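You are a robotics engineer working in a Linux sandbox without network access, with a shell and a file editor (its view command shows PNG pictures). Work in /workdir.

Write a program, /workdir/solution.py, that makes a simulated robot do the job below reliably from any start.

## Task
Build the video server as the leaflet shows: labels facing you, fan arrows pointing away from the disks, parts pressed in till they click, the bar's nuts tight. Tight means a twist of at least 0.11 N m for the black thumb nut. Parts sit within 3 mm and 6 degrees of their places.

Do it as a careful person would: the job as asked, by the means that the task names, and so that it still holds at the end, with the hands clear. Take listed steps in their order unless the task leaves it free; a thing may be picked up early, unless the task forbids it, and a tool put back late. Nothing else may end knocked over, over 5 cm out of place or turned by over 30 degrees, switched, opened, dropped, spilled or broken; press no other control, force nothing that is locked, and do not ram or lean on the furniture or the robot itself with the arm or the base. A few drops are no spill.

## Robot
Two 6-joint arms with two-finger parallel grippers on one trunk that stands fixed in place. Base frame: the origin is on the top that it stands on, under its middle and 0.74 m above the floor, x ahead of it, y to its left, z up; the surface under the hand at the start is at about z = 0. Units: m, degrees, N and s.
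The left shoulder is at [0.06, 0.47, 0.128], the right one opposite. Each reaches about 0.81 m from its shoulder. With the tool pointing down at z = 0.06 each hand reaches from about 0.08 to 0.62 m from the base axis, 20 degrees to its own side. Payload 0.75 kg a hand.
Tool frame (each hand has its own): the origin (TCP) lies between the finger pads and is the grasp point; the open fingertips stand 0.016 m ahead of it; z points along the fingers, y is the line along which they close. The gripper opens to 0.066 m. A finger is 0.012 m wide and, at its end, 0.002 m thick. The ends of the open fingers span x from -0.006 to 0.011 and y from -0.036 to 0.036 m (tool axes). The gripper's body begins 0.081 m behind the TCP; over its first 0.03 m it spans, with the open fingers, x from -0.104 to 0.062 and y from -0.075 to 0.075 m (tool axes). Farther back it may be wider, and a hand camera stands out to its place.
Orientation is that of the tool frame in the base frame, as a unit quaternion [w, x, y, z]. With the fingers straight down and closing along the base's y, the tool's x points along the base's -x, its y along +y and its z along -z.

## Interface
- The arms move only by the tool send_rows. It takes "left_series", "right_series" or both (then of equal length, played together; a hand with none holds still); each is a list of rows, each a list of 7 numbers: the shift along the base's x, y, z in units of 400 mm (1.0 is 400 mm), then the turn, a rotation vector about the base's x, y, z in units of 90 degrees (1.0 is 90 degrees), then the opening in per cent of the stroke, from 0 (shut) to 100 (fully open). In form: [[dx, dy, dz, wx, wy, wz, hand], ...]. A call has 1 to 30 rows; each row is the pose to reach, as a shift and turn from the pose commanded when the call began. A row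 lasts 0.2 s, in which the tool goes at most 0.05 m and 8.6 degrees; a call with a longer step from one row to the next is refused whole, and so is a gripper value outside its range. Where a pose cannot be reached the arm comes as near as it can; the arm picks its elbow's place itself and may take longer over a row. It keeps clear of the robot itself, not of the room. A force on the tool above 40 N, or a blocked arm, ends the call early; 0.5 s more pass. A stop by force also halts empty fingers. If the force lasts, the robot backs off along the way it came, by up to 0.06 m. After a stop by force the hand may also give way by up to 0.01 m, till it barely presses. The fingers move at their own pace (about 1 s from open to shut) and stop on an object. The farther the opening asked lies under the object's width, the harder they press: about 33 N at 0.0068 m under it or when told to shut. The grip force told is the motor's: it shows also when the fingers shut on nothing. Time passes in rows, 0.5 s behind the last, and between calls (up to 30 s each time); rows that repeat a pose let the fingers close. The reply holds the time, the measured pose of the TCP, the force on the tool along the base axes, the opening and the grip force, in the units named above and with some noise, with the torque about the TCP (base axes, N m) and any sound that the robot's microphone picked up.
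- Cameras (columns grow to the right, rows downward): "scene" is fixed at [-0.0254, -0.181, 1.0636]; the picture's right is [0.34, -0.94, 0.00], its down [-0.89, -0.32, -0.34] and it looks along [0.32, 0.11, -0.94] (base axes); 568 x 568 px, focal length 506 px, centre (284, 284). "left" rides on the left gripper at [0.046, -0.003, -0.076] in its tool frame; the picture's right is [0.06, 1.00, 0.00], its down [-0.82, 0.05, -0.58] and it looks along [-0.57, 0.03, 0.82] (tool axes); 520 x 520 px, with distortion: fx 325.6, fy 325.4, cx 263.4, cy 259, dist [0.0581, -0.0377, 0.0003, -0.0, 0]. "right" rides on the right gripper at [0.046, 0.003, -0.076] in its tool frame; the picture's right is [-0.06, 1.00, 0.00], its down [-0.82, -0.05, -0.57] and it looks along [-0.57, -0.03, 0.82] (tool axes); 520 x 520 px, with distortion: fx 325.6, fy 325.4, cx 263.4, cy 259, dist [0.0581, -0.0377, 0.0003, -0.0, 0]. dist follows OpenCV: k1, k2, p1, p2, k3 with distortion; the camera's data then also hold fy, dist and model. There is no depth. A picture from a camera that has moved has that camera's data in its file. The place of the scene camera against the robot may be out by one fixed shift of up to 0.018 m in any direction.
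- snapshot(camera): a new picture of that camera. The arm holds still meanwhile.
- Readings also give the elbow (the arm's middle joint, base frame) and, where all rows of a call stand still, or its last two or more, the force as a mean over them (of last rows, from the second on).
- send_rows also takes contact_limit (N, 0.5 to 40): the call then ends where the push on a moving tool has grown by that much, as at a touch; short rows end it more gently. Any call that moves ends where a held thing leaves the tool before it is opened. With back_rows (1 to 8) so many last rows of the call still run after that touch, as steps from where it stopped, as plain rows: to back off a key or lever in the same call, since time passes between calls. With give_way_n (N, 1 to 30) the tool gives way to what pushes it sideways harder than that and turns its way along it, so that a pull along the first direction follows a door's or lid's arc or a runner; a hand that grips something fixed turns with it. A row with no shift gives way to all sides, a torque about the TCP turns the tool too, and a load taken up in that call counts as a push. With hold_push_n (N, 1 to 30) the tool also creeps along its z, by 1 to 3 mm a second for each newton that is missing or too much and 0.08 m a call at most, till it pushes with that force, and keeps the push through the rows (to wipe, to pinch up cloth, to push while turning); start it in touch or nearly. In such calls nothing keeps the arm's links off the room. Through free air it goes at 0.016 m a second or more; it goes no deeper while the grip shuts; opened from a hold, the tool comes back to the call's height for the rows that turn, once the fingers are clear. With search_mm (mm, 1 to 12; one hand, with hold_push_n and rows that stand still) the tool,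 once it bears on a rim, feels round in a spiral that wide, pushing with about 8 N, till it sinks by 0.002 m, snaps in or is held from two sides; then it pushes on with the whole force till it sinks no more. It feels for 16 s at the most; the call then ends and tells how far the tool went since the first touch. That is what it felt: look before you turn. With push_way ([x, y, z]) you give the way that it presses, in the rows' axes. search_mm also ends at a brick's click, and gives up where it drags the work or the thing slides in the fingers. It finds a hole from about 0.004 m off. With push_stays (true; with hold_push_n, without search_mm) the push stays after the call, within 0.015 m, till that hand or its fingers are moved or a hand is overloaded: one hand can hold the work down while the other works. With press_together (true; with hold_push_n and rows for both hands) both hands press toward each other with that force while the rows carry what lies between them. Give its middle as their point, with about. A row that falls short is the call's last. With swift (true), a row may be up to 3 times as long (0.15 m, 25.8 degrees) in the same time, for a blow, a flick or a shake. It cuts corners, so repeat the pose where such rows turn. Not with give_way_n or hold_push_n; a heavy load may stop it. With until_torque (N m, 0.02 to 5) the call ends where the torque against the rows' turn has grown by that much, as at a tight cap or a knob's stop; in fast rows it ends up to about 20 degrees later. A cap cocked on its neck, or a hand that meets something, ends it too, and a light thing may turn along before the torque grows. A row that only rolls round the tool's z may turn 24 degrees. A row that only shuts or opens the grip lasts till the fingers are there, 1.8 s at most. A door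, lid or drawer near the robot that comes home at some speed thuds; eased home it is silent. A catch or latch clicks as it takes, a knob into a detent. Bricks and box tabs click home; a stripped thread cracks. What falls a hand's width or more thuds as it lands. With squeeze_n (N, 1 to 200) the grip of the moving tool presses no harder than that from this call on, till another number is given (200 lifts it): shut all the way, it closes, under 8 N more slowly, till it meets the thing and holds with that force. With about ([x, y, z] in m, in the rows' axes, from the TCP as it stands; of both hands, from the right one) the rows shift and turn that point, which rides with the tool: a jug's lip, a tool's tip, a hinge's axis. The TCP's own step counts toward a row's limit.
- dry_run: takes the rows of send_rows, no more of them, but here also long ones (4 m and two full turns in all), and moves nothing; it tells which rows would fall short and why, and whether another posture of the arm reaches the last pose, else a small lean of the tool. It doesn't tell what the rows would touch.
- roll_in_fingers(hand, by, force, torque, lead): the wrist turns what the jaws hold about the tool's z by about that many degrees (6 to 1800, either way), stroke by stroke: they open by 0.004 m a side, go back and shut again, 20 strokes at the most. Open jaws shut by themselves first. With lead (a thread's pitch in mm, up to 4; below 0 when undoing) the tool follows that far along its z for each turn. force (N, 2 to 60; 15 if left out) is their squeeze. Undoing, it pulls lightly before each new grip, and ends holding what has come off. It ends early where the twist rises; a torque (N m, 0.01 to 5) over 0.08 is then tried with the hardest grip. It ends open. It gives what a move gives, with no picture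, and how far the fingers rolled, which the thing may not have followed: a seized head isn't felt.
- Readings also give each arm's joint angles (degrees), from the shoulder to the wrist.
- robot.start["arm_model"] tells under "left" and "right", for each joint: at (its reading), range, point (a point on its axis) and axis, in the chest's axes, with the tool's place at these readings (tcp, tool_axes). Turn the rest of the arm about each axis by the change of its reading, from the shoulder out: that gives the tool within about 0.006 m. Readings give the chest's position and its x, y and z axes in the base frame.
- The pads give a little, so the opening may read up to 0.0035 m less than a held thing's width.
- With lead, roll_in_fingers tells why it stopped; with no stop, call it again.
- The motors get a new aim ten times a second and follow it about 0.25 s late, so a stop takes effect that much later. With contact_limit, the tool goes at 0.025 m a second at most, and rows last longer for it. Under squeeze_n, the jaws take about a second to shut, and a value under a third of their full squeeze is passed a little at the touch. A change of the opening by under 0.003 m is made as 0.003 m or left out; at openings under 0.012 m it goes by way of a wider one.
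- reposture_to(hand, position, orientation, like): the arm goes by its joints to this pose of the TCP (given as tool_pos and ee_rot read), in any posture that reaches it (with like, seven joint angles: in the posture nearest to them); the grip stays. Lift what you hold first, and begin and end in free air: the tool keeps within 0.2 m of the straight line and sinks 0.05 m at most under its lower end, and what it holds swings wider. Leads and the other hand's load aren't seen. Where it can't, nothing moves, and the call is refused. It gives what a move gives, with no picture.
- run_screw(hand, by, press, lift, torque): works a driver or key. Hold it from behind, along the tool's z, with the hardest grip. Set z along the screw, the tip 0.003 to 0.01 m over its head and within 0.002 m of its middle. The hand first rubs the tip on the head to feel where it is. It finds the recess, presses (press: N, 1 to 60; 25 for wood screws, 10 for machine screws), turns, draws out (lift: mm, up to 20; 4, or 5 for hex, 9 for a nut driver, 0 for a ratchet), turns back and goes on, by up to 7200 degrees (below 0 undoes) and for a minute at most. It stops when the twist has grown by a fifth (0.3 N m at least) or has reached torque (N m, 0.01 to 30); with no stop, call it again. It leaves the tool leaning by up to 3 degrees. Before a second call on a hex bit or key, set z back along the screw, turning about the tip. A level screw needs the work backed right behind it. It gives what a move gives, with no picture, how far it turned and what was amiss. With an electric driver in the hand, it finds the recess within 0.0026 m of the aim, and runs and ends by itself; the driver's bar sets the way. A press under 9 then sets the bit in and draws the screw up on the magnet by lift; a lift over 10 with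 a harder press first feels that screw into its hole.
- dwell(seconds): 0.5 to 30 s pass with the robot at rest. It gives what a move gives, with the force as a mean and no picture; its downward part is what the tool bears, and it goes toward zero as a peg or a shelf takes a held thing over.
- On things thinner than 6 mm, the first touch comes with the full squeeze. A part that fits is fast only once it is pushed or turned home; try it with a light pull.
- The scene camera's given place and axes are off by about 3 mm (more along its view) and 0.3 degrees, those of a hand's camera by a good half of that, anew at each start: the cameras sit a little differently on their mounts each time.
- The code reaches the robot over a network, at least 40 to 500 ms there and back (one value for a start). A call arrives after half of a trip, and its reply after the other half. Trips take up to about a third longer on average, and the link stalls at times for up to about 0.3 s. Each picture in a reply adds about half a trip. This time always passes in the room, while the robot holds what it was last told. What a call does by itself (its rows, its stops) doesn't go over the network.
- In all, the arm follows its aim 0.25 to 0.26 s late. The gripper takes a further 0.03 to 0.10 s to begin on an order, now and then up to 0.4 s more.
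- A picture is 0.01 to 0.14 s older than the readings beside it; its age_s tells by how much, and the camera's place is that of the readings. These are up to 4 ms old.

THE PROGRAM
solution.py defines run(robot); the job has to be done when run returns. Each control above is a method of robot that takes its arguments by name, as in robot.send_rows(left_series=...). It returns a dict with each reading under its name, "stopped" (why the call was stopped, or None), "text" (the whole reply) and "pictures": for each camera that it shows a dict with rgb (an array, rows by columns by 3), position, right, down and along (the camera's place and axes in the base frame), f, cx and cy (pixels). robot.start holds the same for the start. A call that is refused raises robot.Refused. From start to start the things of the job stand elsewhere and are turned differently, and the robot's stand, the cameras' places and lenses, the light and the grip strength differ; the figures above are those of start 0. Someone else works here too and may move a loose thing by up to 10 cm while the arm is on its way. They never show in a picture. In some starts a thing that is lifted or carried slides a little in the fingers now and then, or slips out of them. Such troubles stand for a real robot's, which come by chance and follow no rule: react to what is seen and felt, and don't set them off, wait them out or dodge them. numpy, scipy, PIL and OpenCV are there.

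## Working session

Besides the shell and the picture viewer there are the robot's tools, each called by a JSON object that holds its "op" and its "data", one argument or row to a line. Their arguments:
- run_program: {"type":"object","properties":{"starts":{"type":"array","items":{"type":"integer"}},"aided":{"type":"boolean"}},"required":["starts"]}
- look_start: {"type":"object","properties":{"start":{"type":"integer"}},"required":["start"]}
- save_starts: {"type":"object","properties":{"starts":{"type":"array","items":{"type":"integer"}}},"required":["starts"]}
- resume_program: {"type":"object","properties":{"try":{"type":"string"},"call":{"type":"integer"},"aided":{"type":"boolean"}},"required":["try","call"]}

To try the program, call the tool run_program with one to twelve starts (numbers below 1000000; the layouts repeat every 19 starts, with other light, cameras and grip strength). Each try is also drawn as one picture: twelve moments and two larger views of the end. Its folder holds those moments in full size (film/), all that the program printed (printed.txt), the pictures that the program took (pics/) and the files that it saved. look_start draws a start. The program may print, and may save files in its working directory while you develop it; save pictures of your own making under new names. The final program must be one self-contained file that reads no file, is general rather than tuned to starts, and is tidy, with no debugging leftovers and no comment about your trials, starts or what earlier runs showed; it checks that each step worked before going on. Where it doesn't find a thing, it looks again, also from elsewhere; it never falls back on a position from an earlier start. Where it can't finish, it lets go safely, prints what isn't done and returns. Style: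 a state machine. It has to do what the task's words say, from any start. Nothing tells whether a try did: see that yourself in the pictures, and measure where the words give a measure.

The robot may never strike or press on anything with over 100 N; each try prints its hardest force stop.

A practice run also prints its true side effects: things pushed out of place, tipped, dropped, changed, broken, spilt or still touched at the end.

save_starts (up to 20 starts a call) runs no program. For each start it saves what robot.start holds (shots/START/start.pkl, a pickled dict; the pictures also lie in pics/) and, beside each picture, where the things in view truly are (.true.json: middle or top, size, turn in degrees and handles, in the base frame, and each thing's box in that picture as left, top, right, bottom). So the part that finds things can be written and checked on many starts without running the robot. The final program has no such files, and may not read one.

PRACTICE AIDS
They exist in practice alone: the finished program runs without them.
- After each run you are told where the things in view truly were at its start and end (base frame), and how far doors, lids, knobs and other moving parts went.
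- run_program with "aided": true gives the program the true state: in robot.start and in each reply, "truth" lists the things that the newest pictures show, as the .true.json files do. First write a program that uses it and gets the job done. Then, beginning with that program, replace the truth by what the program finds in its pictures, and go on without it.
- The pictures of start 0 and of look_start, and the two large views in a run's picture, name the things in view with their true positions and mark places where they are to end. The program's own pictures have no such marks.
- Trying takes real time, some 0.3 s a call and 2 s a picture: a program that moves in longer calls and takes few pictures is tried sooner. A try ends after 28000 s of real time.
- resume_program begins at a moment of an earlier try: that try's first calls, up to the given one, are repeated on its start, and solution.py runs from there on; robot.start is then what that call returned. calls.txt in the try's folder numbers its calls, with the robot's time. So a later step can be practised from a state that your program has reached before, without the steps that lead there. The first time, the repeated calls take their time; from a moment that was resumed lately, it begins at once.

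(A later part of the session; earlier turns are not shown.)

View /workdir/v/a.png

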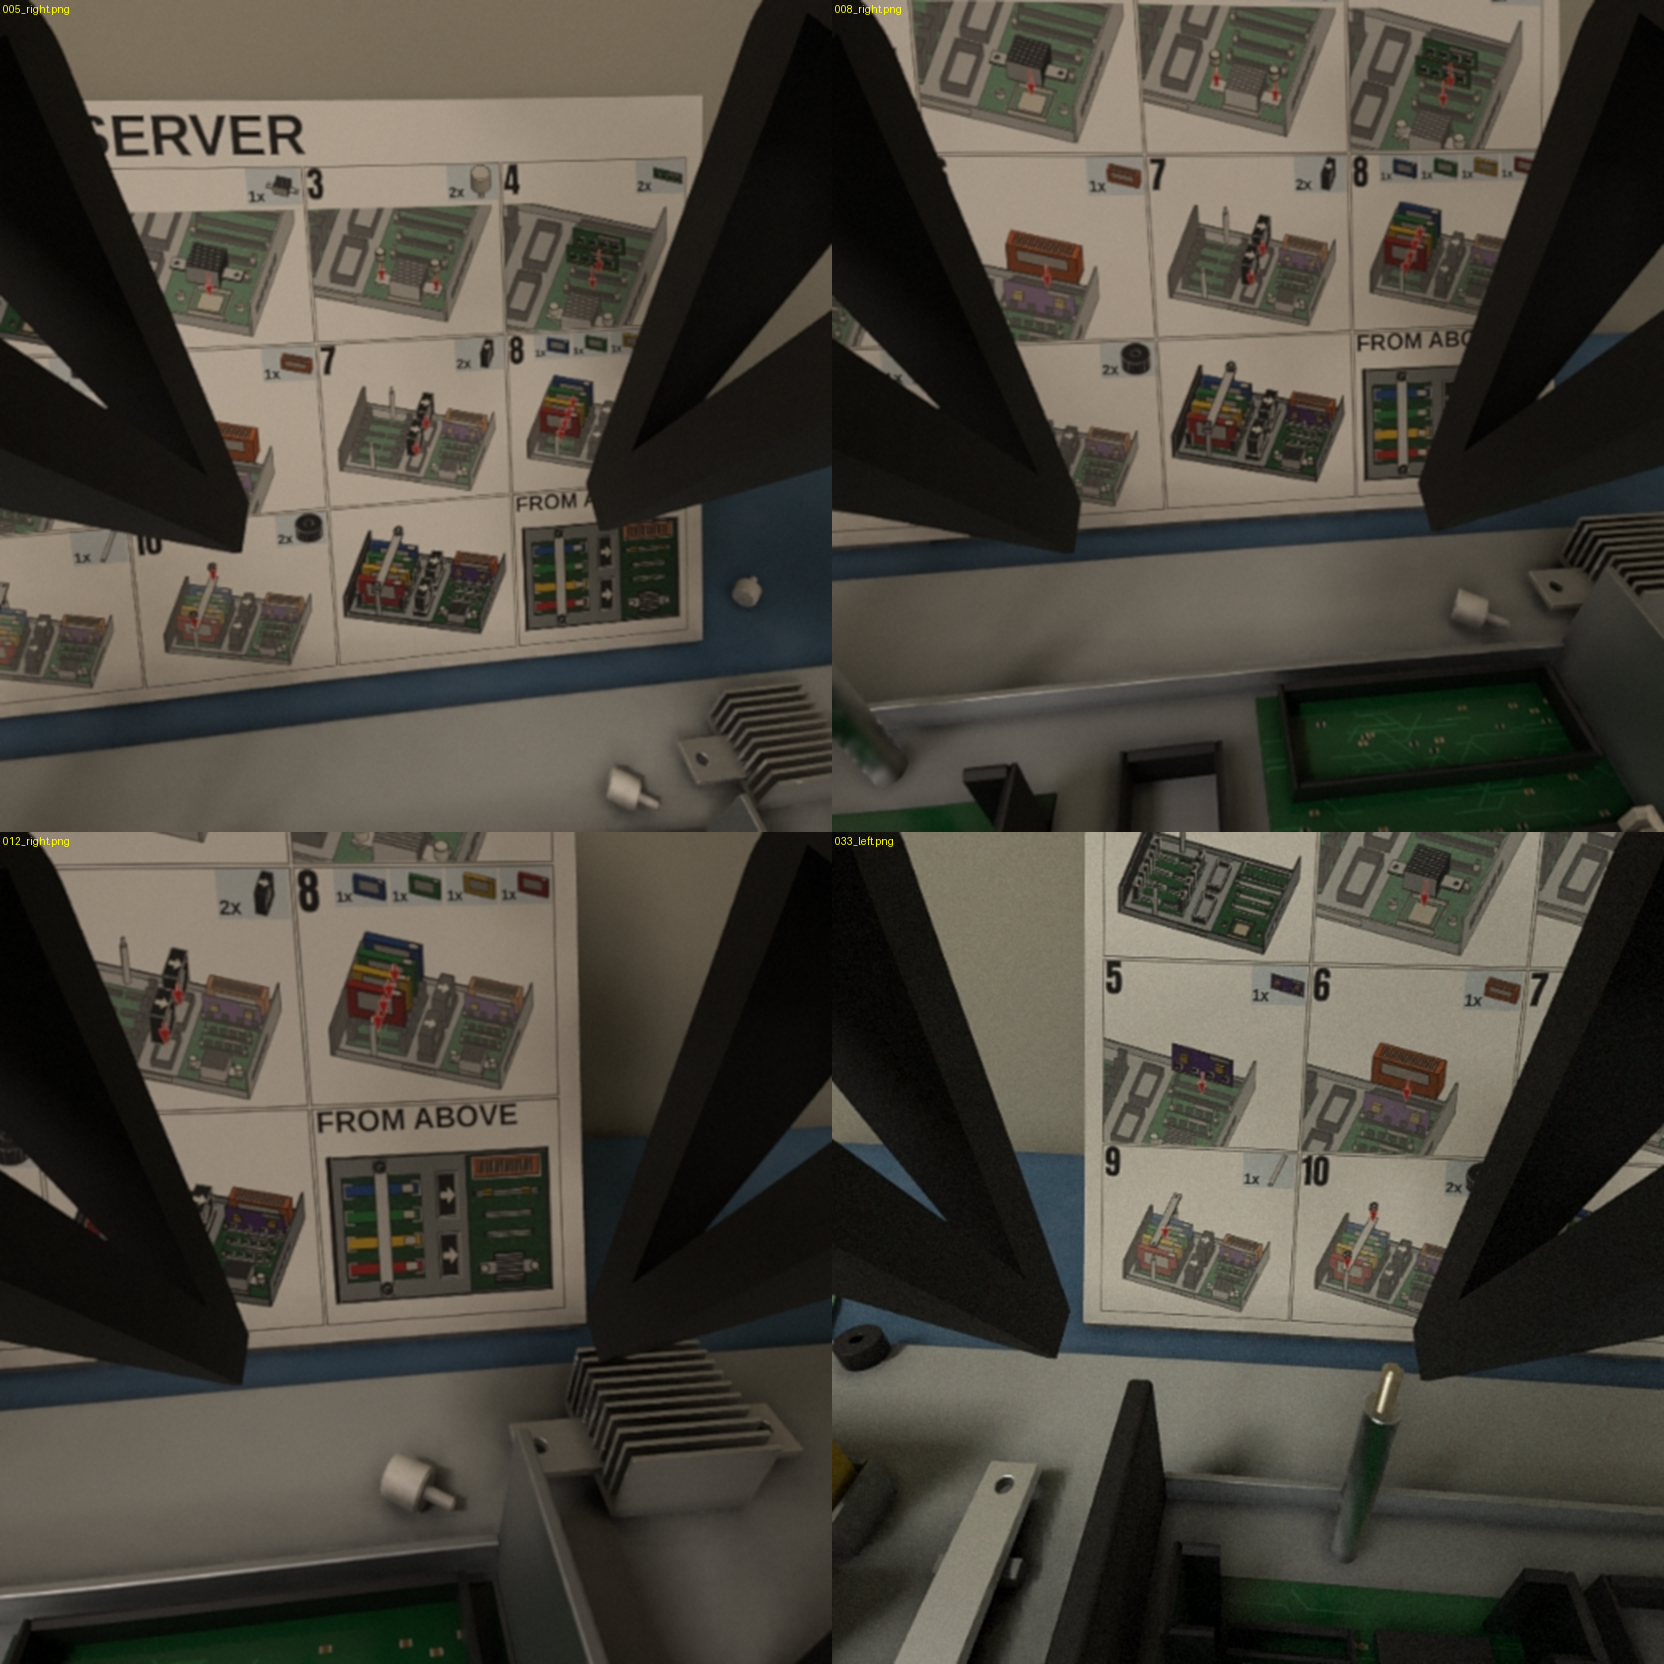

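View /workdir/v/b.png

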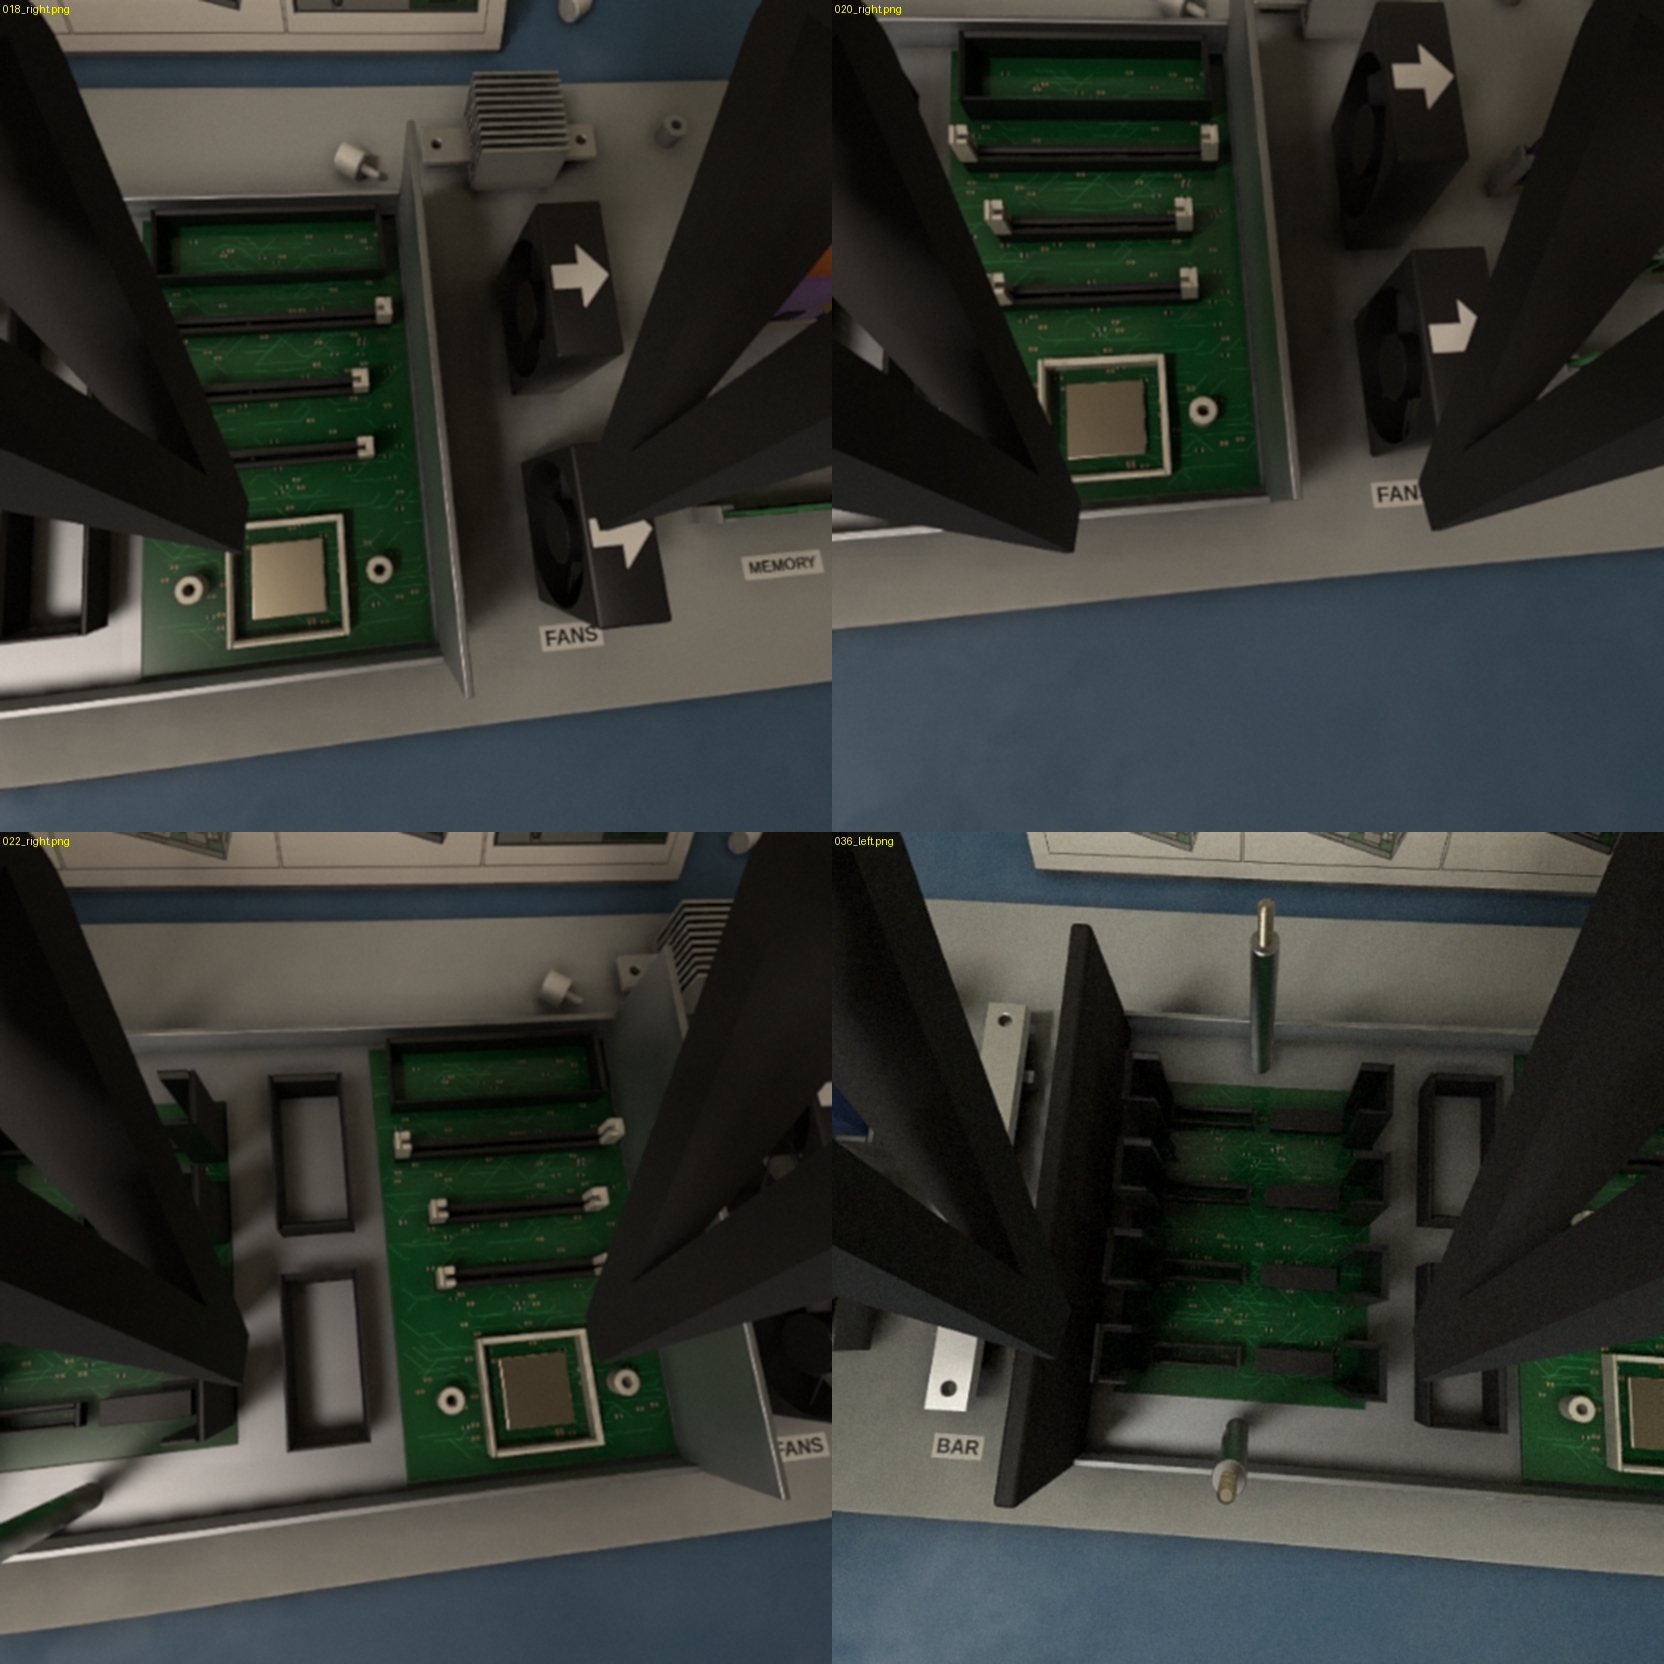

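View /workdir/runs/003_start1/film.png

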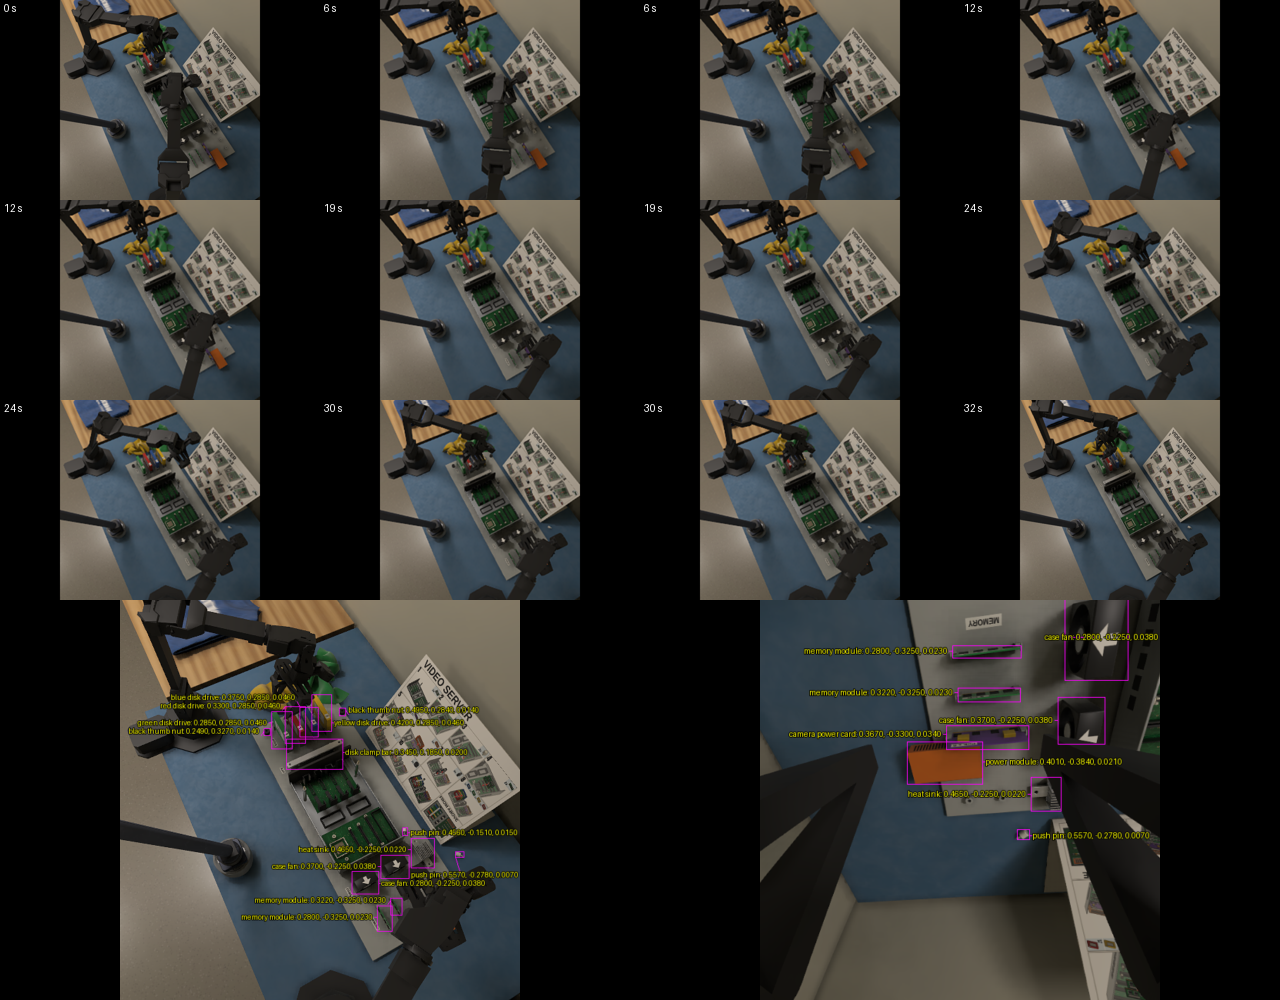

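```bash
cd /workdir; ls -la runs/003_start1/film; python3 -c "
from PIL import Image
import glob
for f in glob.glob('runs/003_start1/film/*')[:3]: print(f,Image.open(f).size)
"; cat runs/003_start1/pics/005_right.json; which gcc g++ cc clang; pip list 2>/dev/null
```

```text
total 2416
drwxr-xr-x 2 agent agent   4096 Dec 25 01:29 .
drwxr-xr-x 4 agent agent   4096 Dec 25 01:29 ..
-rw-r--r-- 1 agent agent 211984 Jan  1  1970 00_0s.png
-rw-r--r-- 1 agent agent 198344 Jan  1  1970 01_6s.png
-rw-r--r-- 1 agent agent 198344 Jan  1  1970 02_6s.png
-rw-r--r-- 1 agent agent 199185 Jan  1  1970 03_12s.png
-rw-r--r-- 1 agent agent 199185 Jan  1  1970 04_12s.png
-rw-r--r-- 1 agent agent 203899 Jan  1  1970 05_19s.png
-rw-r--r-- 1 agent agent 203899 Jan  1  1970 06_19s.png
-rw-r--r-- 1 agent agent 202293 Jan  1  1970 07_24s.png
-rw-r--r-- 1 agent agent 202293 Jan  1  1970 08_24s.png
-rw-r--r-- 1 agent agent 200921 Jan  1  1970 09_30s.png
-rw-r--r-- 1 agent agent 200921 Jan  1  1970 10_30s.png
-rw-r--r-- 1 agent agent 217336 Jan  1  1970 11_32s.png
runs/003_start1/film/08_24s.png (640, 400)
runs/003_start1/film/10_30s.png (640, 400)
runs/003_start1/film/03_12s.png (640, 400)
{"position": [0.3698, -0.0413, 0.2939], "right": [0.0476, 0.9987, 0.0183], "down": [0.5777, -0.0424, 0.8151], "along": [0.8149, -0.0282, -0.5789], "f": 325.6, "cx": 263.4, "cy": 259.0, "fy": 325.4, "dist": [0.0581, -0.0377, 0.0003, -0.0, 0], "model": "radial", "age_s": 0.047}which: no gcc in (/usr/local/sbin:/usr/local/bin:/usr/sbin:/usr/bin:/sbin:/bin)
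which: no g++ in (/usr/local/sbin:/usr/local/bin:/usr/sbin:/usr/bin:/sbin:/bin)
which: no cc in (/usr/local/sbin:/usr/local/bin:/usr/sbin:/usr/bin:/sbin:/bin)
which: no clang in (/usr/local/sbin:/usr/local/bin:/usr/sbin:/usr/bin:/sbin:/bin)
```

```bash
cd /workdir; df -h . | tail -1; mkdir -p dev; cat > dev/kin.py <<'E'
import numpy as np
from scipy.spatial.transform import Rotation as Rot
rad=np.radians; deg=np.degrees
def RX(a):
    c,s=np.cos(rad(a)),np.sin(rad(a)); return np.array([[1,0,0],[0,c,-s],[0,s,c]])
def RY(a):
    c,s=np.cos(rad(a)),np.sin(rad(a)); return np.array([[c,0,s],[0,1,0],[-s,0,c]])
def RZ(a):
    c,s=np.cos(rad(a)),np.sin(rad(a)); return np.array([[c,-s,0],[s,c,0],[0,0,1]])
def q2R(q): return Rot.from_quat([q[1],q[2],q[3],q[0]]).as_matrix()
def logR(R): return Rot.from_matrix(R).as_rotvec()
def expR(w): return Rot.from_rotvec(w).as_matrix()
DOWN=np.diag([-1.,1,-1])
TT=np.array([[0,0,1],[0,1,0],[-1,0,0.]])
L1,L2,L3,A2=0.30585,0.3,0.1997,11.227
LO=np.array([-175,-104,2,-175,-105,-175.]); HI=np.array([175,70,178,175,126,175.])
SG={'left':-1,'right':1}
def shoulder(side): return np.array([0.06,-0.47*SG[side],0.128])
def fk(side,q,full=False):
    s=SG[side]; R1=RZ(s*q[0]); R2=R1@RY(q[1]+A2-90); R3=R1@RY(q[1]+q[2]-90); R4=R3@RX(s*q[3]); R5=R4@RY(q[4]); R6=R5@RX(s*q[5])
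    S=shoulder(side); E=S+L1*R2[:,0]; W=E+L2*R3[:,0]; P=W+L3*R6[:,0]
    if full: return P,R6@TT,[S,S,E,W,W,W],[s*R1[:,2],R1[:,1],R1[:,1],s*R3[:,0],R4[:,1],s*R6[:,0]]
    return P,R6@TT
def jac(side,q):
    P,R,pts,ax=fk(side,q,True)
    return np.array([np.r_[np.cross(a,P-p),a] for p,a in zip(pts,ax)]).T
def wrap(a): return (a+180)%360-180
def ik(side,p,R,near=None):
    s=SG[side]; W=np.asarray(p)-L3*R[:,2]-shoulder(side)
    h=deg(np.arctan2(W[1],W[0])); r=np.hypot(W[0],W[1]); d=np.hypot(r,W[2])
    c=(d*d-L1*L1-L2*L2)/(2*L1*L2)
    if abs(c)>1: return None
    b=np.arccos(c); up=90-deg(np.arctan2(W[2],r)+np.arctan2(L2*np.sin(b),L1+L2*np.cos(b)))
    q2=up-A2; q3=deg(b)+A2
    M=(RZ(h)@RY(q2+q3-90)).T@R@TT.T
    q5=deg(np.arccos(np.clip(M[0,0],-1,1))); q4=deg(np.arctan2(M[1,0],-M[2,0])); q6=deg(np.arctan2(M[0,1],M[0,2]))
    a=np.array([s*h,q2,q3,s*q4,q5,s*q6]); b=np.array([s*h,q2,q3,wrap(s*q4+180),-q5,wrap(s*q6+180)])
    if near is None: return a
    return a if np.abs(a-near).sum()<=np.abs(b-near).sum() else b
def ok(q,m=2): return q is not None and (q>LO+m).all() and (q<HI-m).all()
def joints(r,side): return np.array(r[side+'_joint angles'])[[0,1,3,4,5,6]]
def pose(r,side): return np.array(r[side+'_tool_pos']),q2R(r[side+'_ee_rot'])
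E
cat > dev/rec.py <<'E'
import pickle,time,cv2,os,numpy as np
class Rec:
    """Wraps the robot and logs every call."""
    def __init__(s,robot):
        s.r=robot; s.Refused=robot.Refused; s.start=robot.start; s.n=0; s.note=None
        s.f=open('log.pkl','wb'); s.save('start',{},robot.start,0)
    def save(s,name,k,r,dt):
        d=dict(r); d['pictures']={c:{a:b for a,b in p.items() if a!='rgb'} for c,p in r.get('pictures',{}).items()}
        for c,p in r.get('pictures',{}).items(): d['pictures'][c]['png']=cv2.imencode('.png',p['rgb'])[1]
        pickle.dump(dict(n=s.n,name=name,args=k,reply=d,dt=dt,note=s.note),s.f); s.f.flush()
    def __getattr__(s,name):
        def call(**k):
            t=time.time(); r=getattr(s.r,name)(**k)
            if name!='dry_run': s.n+=1
            s.save(name,k,r,time.time()-t); return r
        return call
def load(run):
    out=[]; f=open(os.path.join(run,'log.pkl'),'rb')
    while True:
        try: out.append(pickle.load(f))
        except (EOFError,pickle.UnpicklingError): return out
def rgb(p): return cv2.imdecode(p['png'],1)
E
cat > solution.py <<'E'
import sys,time; sys.path.insert(0,'/workdir/dev')
from kin import *
from rec import Rec
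class Arm:
    def __init__(s,robot,side):
        s.r=robot; s.side=side; s.last=robot.start
        s.p,s.R=pose(s.last,side); s.g=100; s.q=ik(side,s.p,s.R)
    def rows(s,ps,**k):
        rows=[list((p-s.p)/0.4)+list(logR(R@s.R.T)/(np.pi/2))+[s.g] for p,R in ps]
        s.r.note=(s.side,ps[-1])
        s.last=s.r.send_rows(**{s.side+'_series':rows},**k); s.p,s.R=ps[-1]
        if s.last['stopped'] or 'short' in s.last['text']: print(s.last['text'])
    def go(s,p,R):
        q=ik(s.side,p,R); n=1
        while True:
            ps=[fk(s.side,s.q+(q-s.q)*i/n) for i in range(n+1)]
            if all(np.linalg.norm(a[0]-b[0])<0.048 and deg(np.linalg.norm(logR(a[1]@b[1].T)))<8.4 for a,b in zip(ps,ps[1:])): break
            n+=1
        ps=ps[1:]
        while ps: s.rows(ps[:20]); ps=ps[20:]
        s.q=q
BODY=np.array([[x,y,z] for x in(-0.104,0.062) for y in(-.075,.075) for z in(-.081,-.11)]+[[0,-.036,.016],[0,.036,.016]])
def clear(side,q,cx):
    p,R,pts,ax=fk(side,q,True); P=np.vstack([p+BODY@R.T,pts[3]-[0,0,0.05]])
    return P[:,2].min()>0.125 and (P[:,0]-0.4*P[:,2]).max()<cx+0.16 and P[:,0].min()>0.05
def run(robot):
    t0=time.time(); print('begin',t0)
    robot=Rec(robot); rng=np.random.default_rng(int(robot.start['left_tool_pos'][0]*1e4))
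    bar=[t for t in robot.start['truth'] if 'bar' in t['name']][0]['centre']; cx,cy=bar[0],bar[1]-0.185
    A={s:Arm(robot,s) for s in SG}
    A['left'].go(np.array([0.3,0.45,0.28]),DOWN)
    for side,yr in (('right',(-0.38,0.03)),('left',(-0.03,0.33))):
        a=A[side]; todo=[]
        while len(todo)<(48 if side=='right' else 36):
            t=np.array([cx+rng.uniform(-0.07,0.09),cy+rng.uniform(*yr),0.02])
            R=RX(rng.uniform(-30,30))@RZ(rng.choice([0,0,90,-90,45,-45,140*SG[side]*-1])+rng.uniform(-20,20))@RY(rng.uniform(-15,35))@DOWN
            cam=t-R@np.array([-0.5,0,0.866])*rng.uniform(0.2,0.28)
            p=cam-R@[0.046,0,-0.076]; q=ik(side,p,R)
            if ok(q,8) and q[2]>25 and abs(q[3])<80 and q[4]>25 and clear(side,q,cx): todo.append((q,p,R))
        while todo:
            todo.sort(key=lambda e:np.abs(e[0]-a.q)@[2,2,2,1,1,1])
            q,p,R=todo.pop(0)
            if not all(clear(side,a.q+(q-a.q)*u,cx) for u in np.linspace(0.1,0.9,9)): continue
            a.go(p,R); robot.snapshot(camera=side)
        a.go(a.p+[0,0,0.05],a.R) if ok(ik(side,a.p+[0,0,0.05],a.R)) else None
        a.go(np.array([0.3,-0.45*SG[side],0.28]),DOWN)
    print('end',time.time())
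E
cd dev; python3 - <<'E'
from kin import *
import pickle
sh=pickle.load(open('../runs/003_start1/shots.pkl','rb'))
print(sh[0].keys())
for s in range(5):
    d=pickle.load(open(f'../shots/{s}/start.pkl','rb'))
    for side in SG:
        q=np.array(d['arm_model'][side]['at'])[[0,1,3,4,5,6]]; p,R=fk(side,q); p2,R2=pose(d,side)
        c=d['pictures'][side]; Rc=np.array([c['right'],c['down'],c['along']]).T
        print(np.round((p-p2)*1e3,1),np.round(deg(logR(R@R2.T)),2),np.round(ik(side,p2,R2)-q,2),np.round(R.T@(c['position']-p2)*1e3,1),np.round(deg(logR(R.T@Rc)),2))
E
```

```text
/dev/vda        252G  1.5G   80G   2% /
dict_keys(['stopped', 'text', 'taken', 'truth', 'pictures'])
[-0.1 -0.  -0.2] [ 0.03  0.09 -0.08] [ 0.01 -0.04  0.03 -0.05 -0.06  0.08] [ 46.2  -3.9 -75.4] [-28.12 -26.5   83.54]
[-0.1  0.  -0.1] [ 0.04  0.1  -0.01] [ 0.03 -0.   -0.01 -0.1  -0.02 -0.  ] [ 47.8   3.6 -76.3] [-26.89 -28.62  90.21]
[ 0.1 -0.1 -0. ] [ 0.01  0.09 -0.03] [ 0.03 -0.09  0.11 -0.07 -0.09  0.04] [ 47.6  -3.7 -75.4] [-28.13 -26.45  83.46]
[-0.3 -0.1 -0. ] [-0.07 -0.    0.04] [-0.04  0.01 -0.03  0.04 -0.04  0.01] [ 46.5   4.1 -76.2] [-26.91 -28.54  90.14]
[-0.1 -0.2 -0.3] [ 0.05  0.08 -0.04] [-0.02 -0.07  0.04 -0.02 -0.06  0.02] [ 47.6  -2.3 -75.3] [-28.18 -26.49  83.53]
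[-0.3 -0.1 -0.1] [0.   0.05 0.03] [-0.01  0.09 -0.17 -0.04  0.06  0.01] [ 45.5   3.1 -76.5] [-26.93 -28.58  90.2 ]
[0.2 0.  0.1] [ 0.07  0.05 -0.03] [ 0.01 -0.09  0.13  0.02 -0.13  0.05] [ 46.   -3.7 -75.8] [-28.24 -26.38  83.5 ]
[ 0.1 -0.3 -0. ] [-0.05  0.05  0.01] [ 0.03 -0.02  0.02 -0.01 -0.08  0.04] [ 47.3   3.  -76.2] [-27.03 -28.5   90.17]
[0.1 0.1 0.1] [ 0.01  0.03 -0.06] [ 0.03 -0.01  0.04 -0.02 -0.05  0.09] [ 47.7  -1.9 -75.4] [-28.03 -26.49  83.55]
[-0.1  0.   0. ] [-0.06  0.07  0.03] [-0.01 -0.05  0.09 -0.02 -0.12  0.03] [ 45.1   3.6 -76.6] [-26.84 -28.63  90.21]
```

{"op": "run_program", "data": {
  "starts": [1,12],
  "aided": true
}}

```text
start 1: the program ran to its end; ended at 174 s after 175 calls; force stops 0; side effects: none; picture: runs/004_start1/film.png
truly, at the start (base frame, m): disk clamp bar middle [0.345, 0.185, 0.02], turned -90.0 degrees; heat sink middle [0.465, -0.225, 0.022], turned -90.0 degrees; red disk drive middle [0.33, 0.285, 0.046], turned -90.0 degrees; yellow disk drive middle [0.42, 0.285, 0.046], turned -90.0 degrees; green disk drive middle [0.285, 0.285, 0.046], turned -90.0 degrees; blue disk drive middle [0.375, 0.285, 0.046], turned -90.0 degrees; black thumb nut middle [0.495, 0.284, 0.014], turned 5.0 degrees; case fan middle [0.28, -0.225, 0.038], turned -90.0 degrees; push pin middle [0.456, -0.151, 0.015], turned -34.0 degrees; black thumb nut middle [0.249, 0.327, 0.014], turned -69.0 degrees; case fan middle [0.37, -0.225, 0.038], turned -90.0 degrees; push pin middle [0.557, -0.278, 0.007], turned -51.0 degrees; memory module middle [0.28, -0.325, 0.023], turned -90.0 degrees; memory module middle [0.322, -0.325, 0.023], turned -90.0 degrees; camera power card middle [0.367, -0.33, 0.034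], turned -90.0 degrees; power module middle [0.401, -0.384, 0.021], turned -89.0 degrees
truly, at the end (base frame, m): disk clamp bar middle [0.345, 0.185, 0.02], turned -90.0 degrees; heat sink middle [0.465, -0.225, 0.022], turned -90.0 degrees; red disk drive middle [0.33, 0.285, 0.046], turned -90.0 degrees; yellow disk drive middle [0.42, 0.285, 0.046], turned -90.0 degrees; green disk drive middle [0.285, 0.285, 0.046], turned -90.0 degrees; blue disk drive middle [0.375, 0.285, 0.046], turned -90.0 degrees; black thumb nut middle [0.495, 0.284, 0.014], turned 5.0 degrees; case fan middle [0.28, -0.225, 0.038], turned -90.0 degrees; push pin middle [0.456, -0.151, 0.015], turned -34.0 degrees; black thumb nut middle [0.249, 0.327, 0.014], turned -69.0 degrees; case fan middle [0.37, -0.225, 0.038], turned -90.0 degrees; push pin middle [0.557, -0.278, 0.007], turned -51.0 degrees; memory module middle [0.28, -0.325, 0.023], turned -90.0 degrees; memory module middle [0.322, -0.325, 0.023], turned -90.0 degrees; camera power card middle [0.367, -0.33, 0.034], turned -90.0 degrees; power module middle [0.401, -0.384, 0.021], turned -89.0 degrees
begin 1798162468.4730928
end 1798162774.2330918

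start 12: the program ran to its end; ended at 185 s after 174 calls; force stops 0; side effects: none; picture: runs/004_start12/film.png
truly, at the start (base frame, m): disk clamp bar middle [0.345, 0.185, 0.02], turned -90.0 degrees; heat sink middle [0.465, -0.225, 0.022], turned -90.0 degrees; red disk drive middle [0.33, 0.285, 0.046], turned -90.0 degrees; yellow disk drive middle [0.42, 0.285, 0.046], turned -90.0 degrees; green disk drive middle [0.285, 0.285, 0.046], turned -90.0 degrees; blue disk drive middle [0.375, 0.285, 0.046], turned -90.0 degrees; black thumb nut middle [0.459, 0.294, 0.014], turned 65.0 degrees; case fan middle [0.604, -0.352, 0.013], turned 122.0 degrees; black thumb nut middle [0.134, 0.185, 0.006], turned -161.0 degrees; case fan middle [0.32, -0.482, 0.013], turned 37.0 degrees; memory module middle [0.28, -0.325, 0.023], turned -90.0 degrees; memory module middle [0.322, -0.325, 0.023], turned -90.0 degrees; camera power card middle [0.367, -0.33, 0.034], turned -90.0 degrees; power module middle [0.417, -0.33, 0.031], turned -90.0 degrees; video server chassis middle [0.335, -0.017, 0.058], turned -90.0 degrees; video server kit board middle [0.355, -0.02, 0.017], turned -90.0 degrees
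truly, at the end (base frame, m): disk clamp bar middle [0.345, 0.185, 0.02], turned -90.0 degrees; heat sink middle [0.465, -0.225, 0.022], turned -90.0 degrees; red disk drive middle [0.33, 0.285, 0.046], turned -90.0 degrees; yellow disk drive middle [0.42, 0.285, 0.046], turned -90.0 degrees; green disk drive middle [0.285, 0.285, 0.046], turned -90.0 degrees; blue disk drive middle [0.375, 0.285, 0.046], turned -90.0 degrees; case fan middle [0.604, -0.352, 0.013], turned 122.0 degrees; push pin middle [0.502, -0.425, 0.007], turned 172.0 degrees; black thumb nut middle [0.134, 0.185, 0.006], turned -161.0 degrees; case fan middle [0.32, -0.482, 0.013], turned 37.0 degrees; push pin middle [0.396, -0.474, 0.007], turned 72.0 degrees; memory module middle [0.28, -0.325, 0.023], turned -90.0 degrees; memory module middle [0.322, -0.325, 0.023], turned -90.0 degrees; camera power card middle [0.367, -0.33, 0.034], turned -90.0 degrees; power module middle [0.417, -0.33, 0.031], turned -90.0 degrees; yellow cloth middle [0.337, 0.447, 0.019], its own corners [[0.226, 0.462, 0.005], [0.267, 0.435, 0.001], [0.4, 0.389, 0.001], [0.393, 0.546, 0.002]], 23% lying open
begin 1798162465.3979907
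end 1798162781.0438159
```

```bash
cd /workdir/dev; cat > sfm.py <<'E'
import sys,pickle,cv2,numpy as np
from kin import *
from rec import load,rgb
from scipy.sparse import coo_matrix
from scipy.sparse.linalg import spsolve
run=sys.argv[1]; L=load(run); V=[]
for i,e in enumerate(L):
    if e['name']=='snapshot':
        side=e['args']['camera']; p=e['reply']['pictures'][side]
        V.append(dict(side=side,p=p,R=np.array([p['right'],p['down'],p['along']]).T,c=np.array(p['position']),prev=L[i-1],n=e['n']))
K=np.array([[325.6,0,263.4],[0,325.4,259],[0,0,1]]); D=V[0]['p']['dist']
sift=cv2.SIFT_create(contrastThreshold=0.015)
mask={}
for side in SG:
    g=np.array([cv2.cvtColor(rgb(v['p']),cv2.COLOR_RGB2GRAY) for v in V if v['side']==side])
    m=(np.percentile(g,85,axis=0)>62).astype(np.uint8); mask[side]=cv2.erode(m,np.ones((9,9)))
for v in V:
    g=cv2.cvtColor(rgb(v['p']),cv2.COLOR_RGB2GRAY); g=(255*(g/255.)**0.7).astype(np.uint8)
    k,d=sift.detectAndCompute(g,mask[v['side']]); d=np.sqrt(d/d.sum(1,keepdims=True))
    v['uv']=np.array([a.pt for a in k])-0.25; v['d']=d; v['x']=cv2.undistortPoints(v['uv'][:,None],K,D)[:,0]
    v['R']=Rot.from_matrix(v['R']).as_matrix(); v['look']=v['c']+v['R'][:,2]*(0.02-v['c'][2])/v['R'][2,2]
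off=np.cumsum([0]+[len(v['x']) for v in V]); par=np.arange(off[-1])
def find(a):
    while par[a]!=a: par[a]=par[par[a]]; a=par[a]
    return a
bf=cv2.BFMatcher()
for i,a in enumerate(V):
    for j,b in enumerate(V[:i]):
        if np.linalg.norm(a['look']-b['look'])>0.17: continue
        m=[(x.queryIdx,x.trainIdx) for x,y in bf.knnMatch(a['d'],b['d'],k=2) if x.distance<0.75*y.distance]
        if len(m)<15: continue
        m=np.array(m); E,inl=cv2.findEssentialMat(a['x'][m[:,0]],b['x'][m[:,1]],np.eye(3),cv2.USAC_MAGSAC,0.999,1/325)
        if inl is None or inl.sum()<14: continue
        for s,t in m[inl[:,0]>0]: par[find(off[i]+s)]=find(off[j]+t)
tr={}
for i,v in enumerate(V):
    for k in range(len(v['x'])): tr.setdefault(find(off[i]+k),[]).append((i,k))
T=[t for t in tr.values() if len(t)>=3 and len({i for i,k in t})==len(t)]
X=[];ob=[]
for t in T:
    A=np.zeros((3,3));b=np.zeros(3)
    for i,k in t:
        d=V[i]['R']@np.r_[V[i]['x'][k],1]; d/=np.linalg.norm(d); M=np.eye(3)-np.outer(d,d); A+=M;b+=M@V[i]['c']
    if np.linalg.eigvalsh(A)[0]<0.03: continue
    x=np.linalg.solve(A,b)
    if -0.08<x[2]<0.35:
        ob+=[(i,len(X),*V[i]['x'][k]) for i,k in t]; X.append(x)
X=np.array(X);ob=np.array(ob);ci=ob[:,0].astype(int);pi=ob[:,1].astype(int);xy=ob[:,2:]
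Rs=np.array([v['R'] for v in V]);C=np.array([v['c'] for v in V]);C0=C.copy();R0=Rs.copy();n=len(V)
print(len(X),len(ob))
for it,sc in enumerate([30,20,10,10,5,5,3,3,2,2,1,1,1,.7,.7,.7,.5,.5,.5,.5]):
    d=X[pi]-C[ci]; P=np.einsum('nji,nj->ni',Rs[ci],d); r=(P[:,:2]/P[:,2:]-xy)*325.5
    Jp=np.zeros((len(P),2,3));Jp[:,0,0]=Jp[:,1,1]=1/P[:,2];Jp[:,:,2]=-P[:,:2]/P[:,2:]**2
    JX=325.5*np.einsum('nak,njk->naj',Jp,Rs[ci]); JW=np.cross(JX,d[:,None])
    e=np.linalg.norm(r,axis=1); w=1/(1+(e/sc)**2)**0.75
    J=np.concatenate([-JX,JW,JX],2)*w[:,None,None]
    cols=np.concatenate([ci[:,None]*6+np.arange(6),6*n+pi[:,None]*3+np.arange(3)],1)
    Js=coo_matrix((J.ravel(),(np.repeat(np.arange(2*len(P)),9),np.repeat(cols,2,0).ravel())),shape=(2*len(P),6*n+3*len(X))).tocsr()
    pw=np.r_[np.tile([0.3/0.01]*3+[0.3/0.06]*3,n),np.full(3*len(X),10)]**2
    r0=np.r_[np.c_[C-C0,logR(Rs@R0.transpose(0,2,1))].ravel(),np.zeros(3*len(X))]
    from scipy.sparse import diags
    dx=-spsolve((Js.T@Js+diags(pw)).tocsc(),Js.T@(r*w[:,None]).ravel()+pw*r0)
    C+=dx[:6*n].reshape(-1,6)[:,:3];Rs=expR(dx[:6*n].reshape(-1,6)[:,3:])@Rs;X+=dx[6*n:].reshape(-1,3)
print(np.median(e),(e<1).mean(),np.bincount(ci[e<1],minlength=n))
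good=np.bincount(pi[e<0.7],minlength=len(X))>=3
for i,v in enumerate(V):
    v['Rt']=Rs[i];v['ct']=C[i];v['inl']=int(((ci==i)&(e<1)).sum()); del v['d'],v['x'],v['uv']; v['prev']={k:x for k,x in v['prev'].items()}
pickle.dump((V,X[good]),open(run+'/sfm.pkl','wb'))
print(np.round(np.c_[(C-C0)*1e3,deg(logR(Rs@R0.transpose(0,2,1)))][::6],1))
h,b=np.histogram(X[good][:,2]*1e3,np.arange(-20,40,1)); print(dict(zip(b.tolist(),h.tolist())))
E
time python3 sfm.py ../runs/004_start1 & python3 sfm.py ../runs/004_start12 > /tmp/o; wait; cat /tmp/o
```

```text
1886 9974
0.22208344116636689 0.8296571084820533 [ 50  67 110 245  48  29 155 113 130  58  22  87 104  93  14  45  64 132
 216  39  63  34  38  61 308 299 256 262 123  38  60  73  89 206  47  77
  61  33 106  70  99 166 101 170  50  55  43  86  90  54  48  61  32  62
  59  63  37  66  77  57  62  59  22 104 162 122 192 231  87 226 223 168
 226 246  90 149  53  18  88  21  10  48  31  36]
[[ 1.7  1.1 -2.6 -2.9 -2.5 -1.5]
 [ 3.  -0.7 -2.6 -1.6  0.4 -1.7]
 [ 0.6 -2.7 -6.5 -0.5  1.6 -0.7]
 [ 2.2  0.4 -2.8 -2.  -0.  -1.8]
 [-0.7  1.5 -0.5 -1.4 -1.3 -2.5]
 [ 3.4 -1.  -5.5 -1.1  2.2 -0.7]
 [-3.1 -0.1  0.4 -1.5 -0.8 -2.6]
 [ 2.3 -1.5 -3.7 -2.5 -0.7 -1.8]
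 [-3.5 -0.7  3.9 -0.7 -0.3  0.6]
 [-1.4  2.1  2.8 -0.4  0.4  0.7]
 [-1.3  1.1  4.1 -0.6 -0.1  0.8]
 [-0.3  0.2  2.4 -0.3  0.3  0.6]
 [-1.4  0.3  0.9 -0.1  0.5  0.6]
 [-4.7 -1.8  3.1 -0.6 -0.2  0.7]]
{-20: 0, -19: 0, -18: 0, -17: 0, -16: 0, -15: 0, -14: 0, -13: 0, -12: 0, -11: 0, -10: 0, -9: 0, -8: 0, -7: 0, -6: 0, -5: 0, -4: 0, -3: 0, -2: 0, -1: 0, 0: 0, 1: 1, 2: 0, 3: 3, 4: 2, 5: 10, 6: 29, 7: 12, 8: 10, 9: 29, 10: 34, 11: 9, 12: 7, 13: 9, 14: 9, 15: 11, 16: 58, 17: 80, 18: 72, 19: 45, 20: 28, 21: 17, 22: 28, 23: 24, 24: 20, 25: 20, 26: 13, 27: 15, 28: 8, 29: 7, 30: 20, 31: 9, 32: 18, 33: 18, 34: 20, 35: 19, 36: 11, 37: 11, 38: 2}
1866 9458
0.21346787305144196 0.832205540283358 [320 257 240  62  39  56 154 221 216  79  60  85  88  51  30 108  57  67
  58 125 270 195 186 109  90  73 152  67  95 126  38  35  32  41  49   1
  51  64  97 125  70  33  52  84  29 198  98 150  82 106 116  68  62  43
  30  56  20  31  94 136 136  74 102 171 101 110 121 111 181 203  66  86
  41  59  18  30  43  64  64  58  35  60 110]
[[ 3.5  0.8 -1.3 -0.2  0.9  1.3]
 [ 2.1  1.  -1.2  0.4  0.7  1.2]
 [ 1.9  0.9 -1.9  0.1  1.5  1.1]
 [-1.9  0.2 -1.2  0.4 -0.4  0.7]
 [ 0.6  1.7 -1.6 -0.3  0.5  1.2]
 [-1.7  3.3 -1.8 -1.1  0.5  0.9]
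 [ 2.1  0.9 -3.9 -0.5  1.1  1.3]
 [-0.4  3.4 -0.5 -0.4  0.9  1.2]
 [ 0.7  2.   1.2 -0.5 -1.  -1.8]
 [ 1.5 -5.   2.7 -0.5 -1.2 -1.6]
 [-2.1  0.3  0.7 -0.1 -1.3 -0.9]
 [-0.6  0.7  0.2 -0.8 -0.9 -1.5]
 [-4.1 -5.7  2.1 -0.9 -1.1 -1.3]
 [-0.8 -4.3  2.7 -0.3 -1.5 -1.3]]
{-20: 0, -19: 0, -18: 0, -17: 0, -16: 0, -15: 0, -14: 0, -13: 0, -12: 0, -11: 1, -10: 0, -9: 0, -8: 0, -7: 0, -6: 0, -5: 2, -4: 0, -3: 1, -2: 1, -1: 1, 0: 2, 1: 6, 2: 4, 3: 2, 4: 9, 5: 39, 6: 22, 7: 24, 8: 30, 9: 14, 10: 6, 11: 7, 12: 19, 13: 28, 14: 91, 15: 90, 16: 35, 17: 32, 18: 25, 19: 14, 20: 20, 21: 18, 22: 19, 23: 13, 24: 16, 25: 16, 26: 22, 27: 19, 28: 12, 29: 7, 30: 19, 31: 26, 32: 12, 33: 10, 34: 12, 35: 17, 36: 11, 37: 9, 38: 7}
real	2m10.922s
user	2m5.778s
sys	0m3.210s
```

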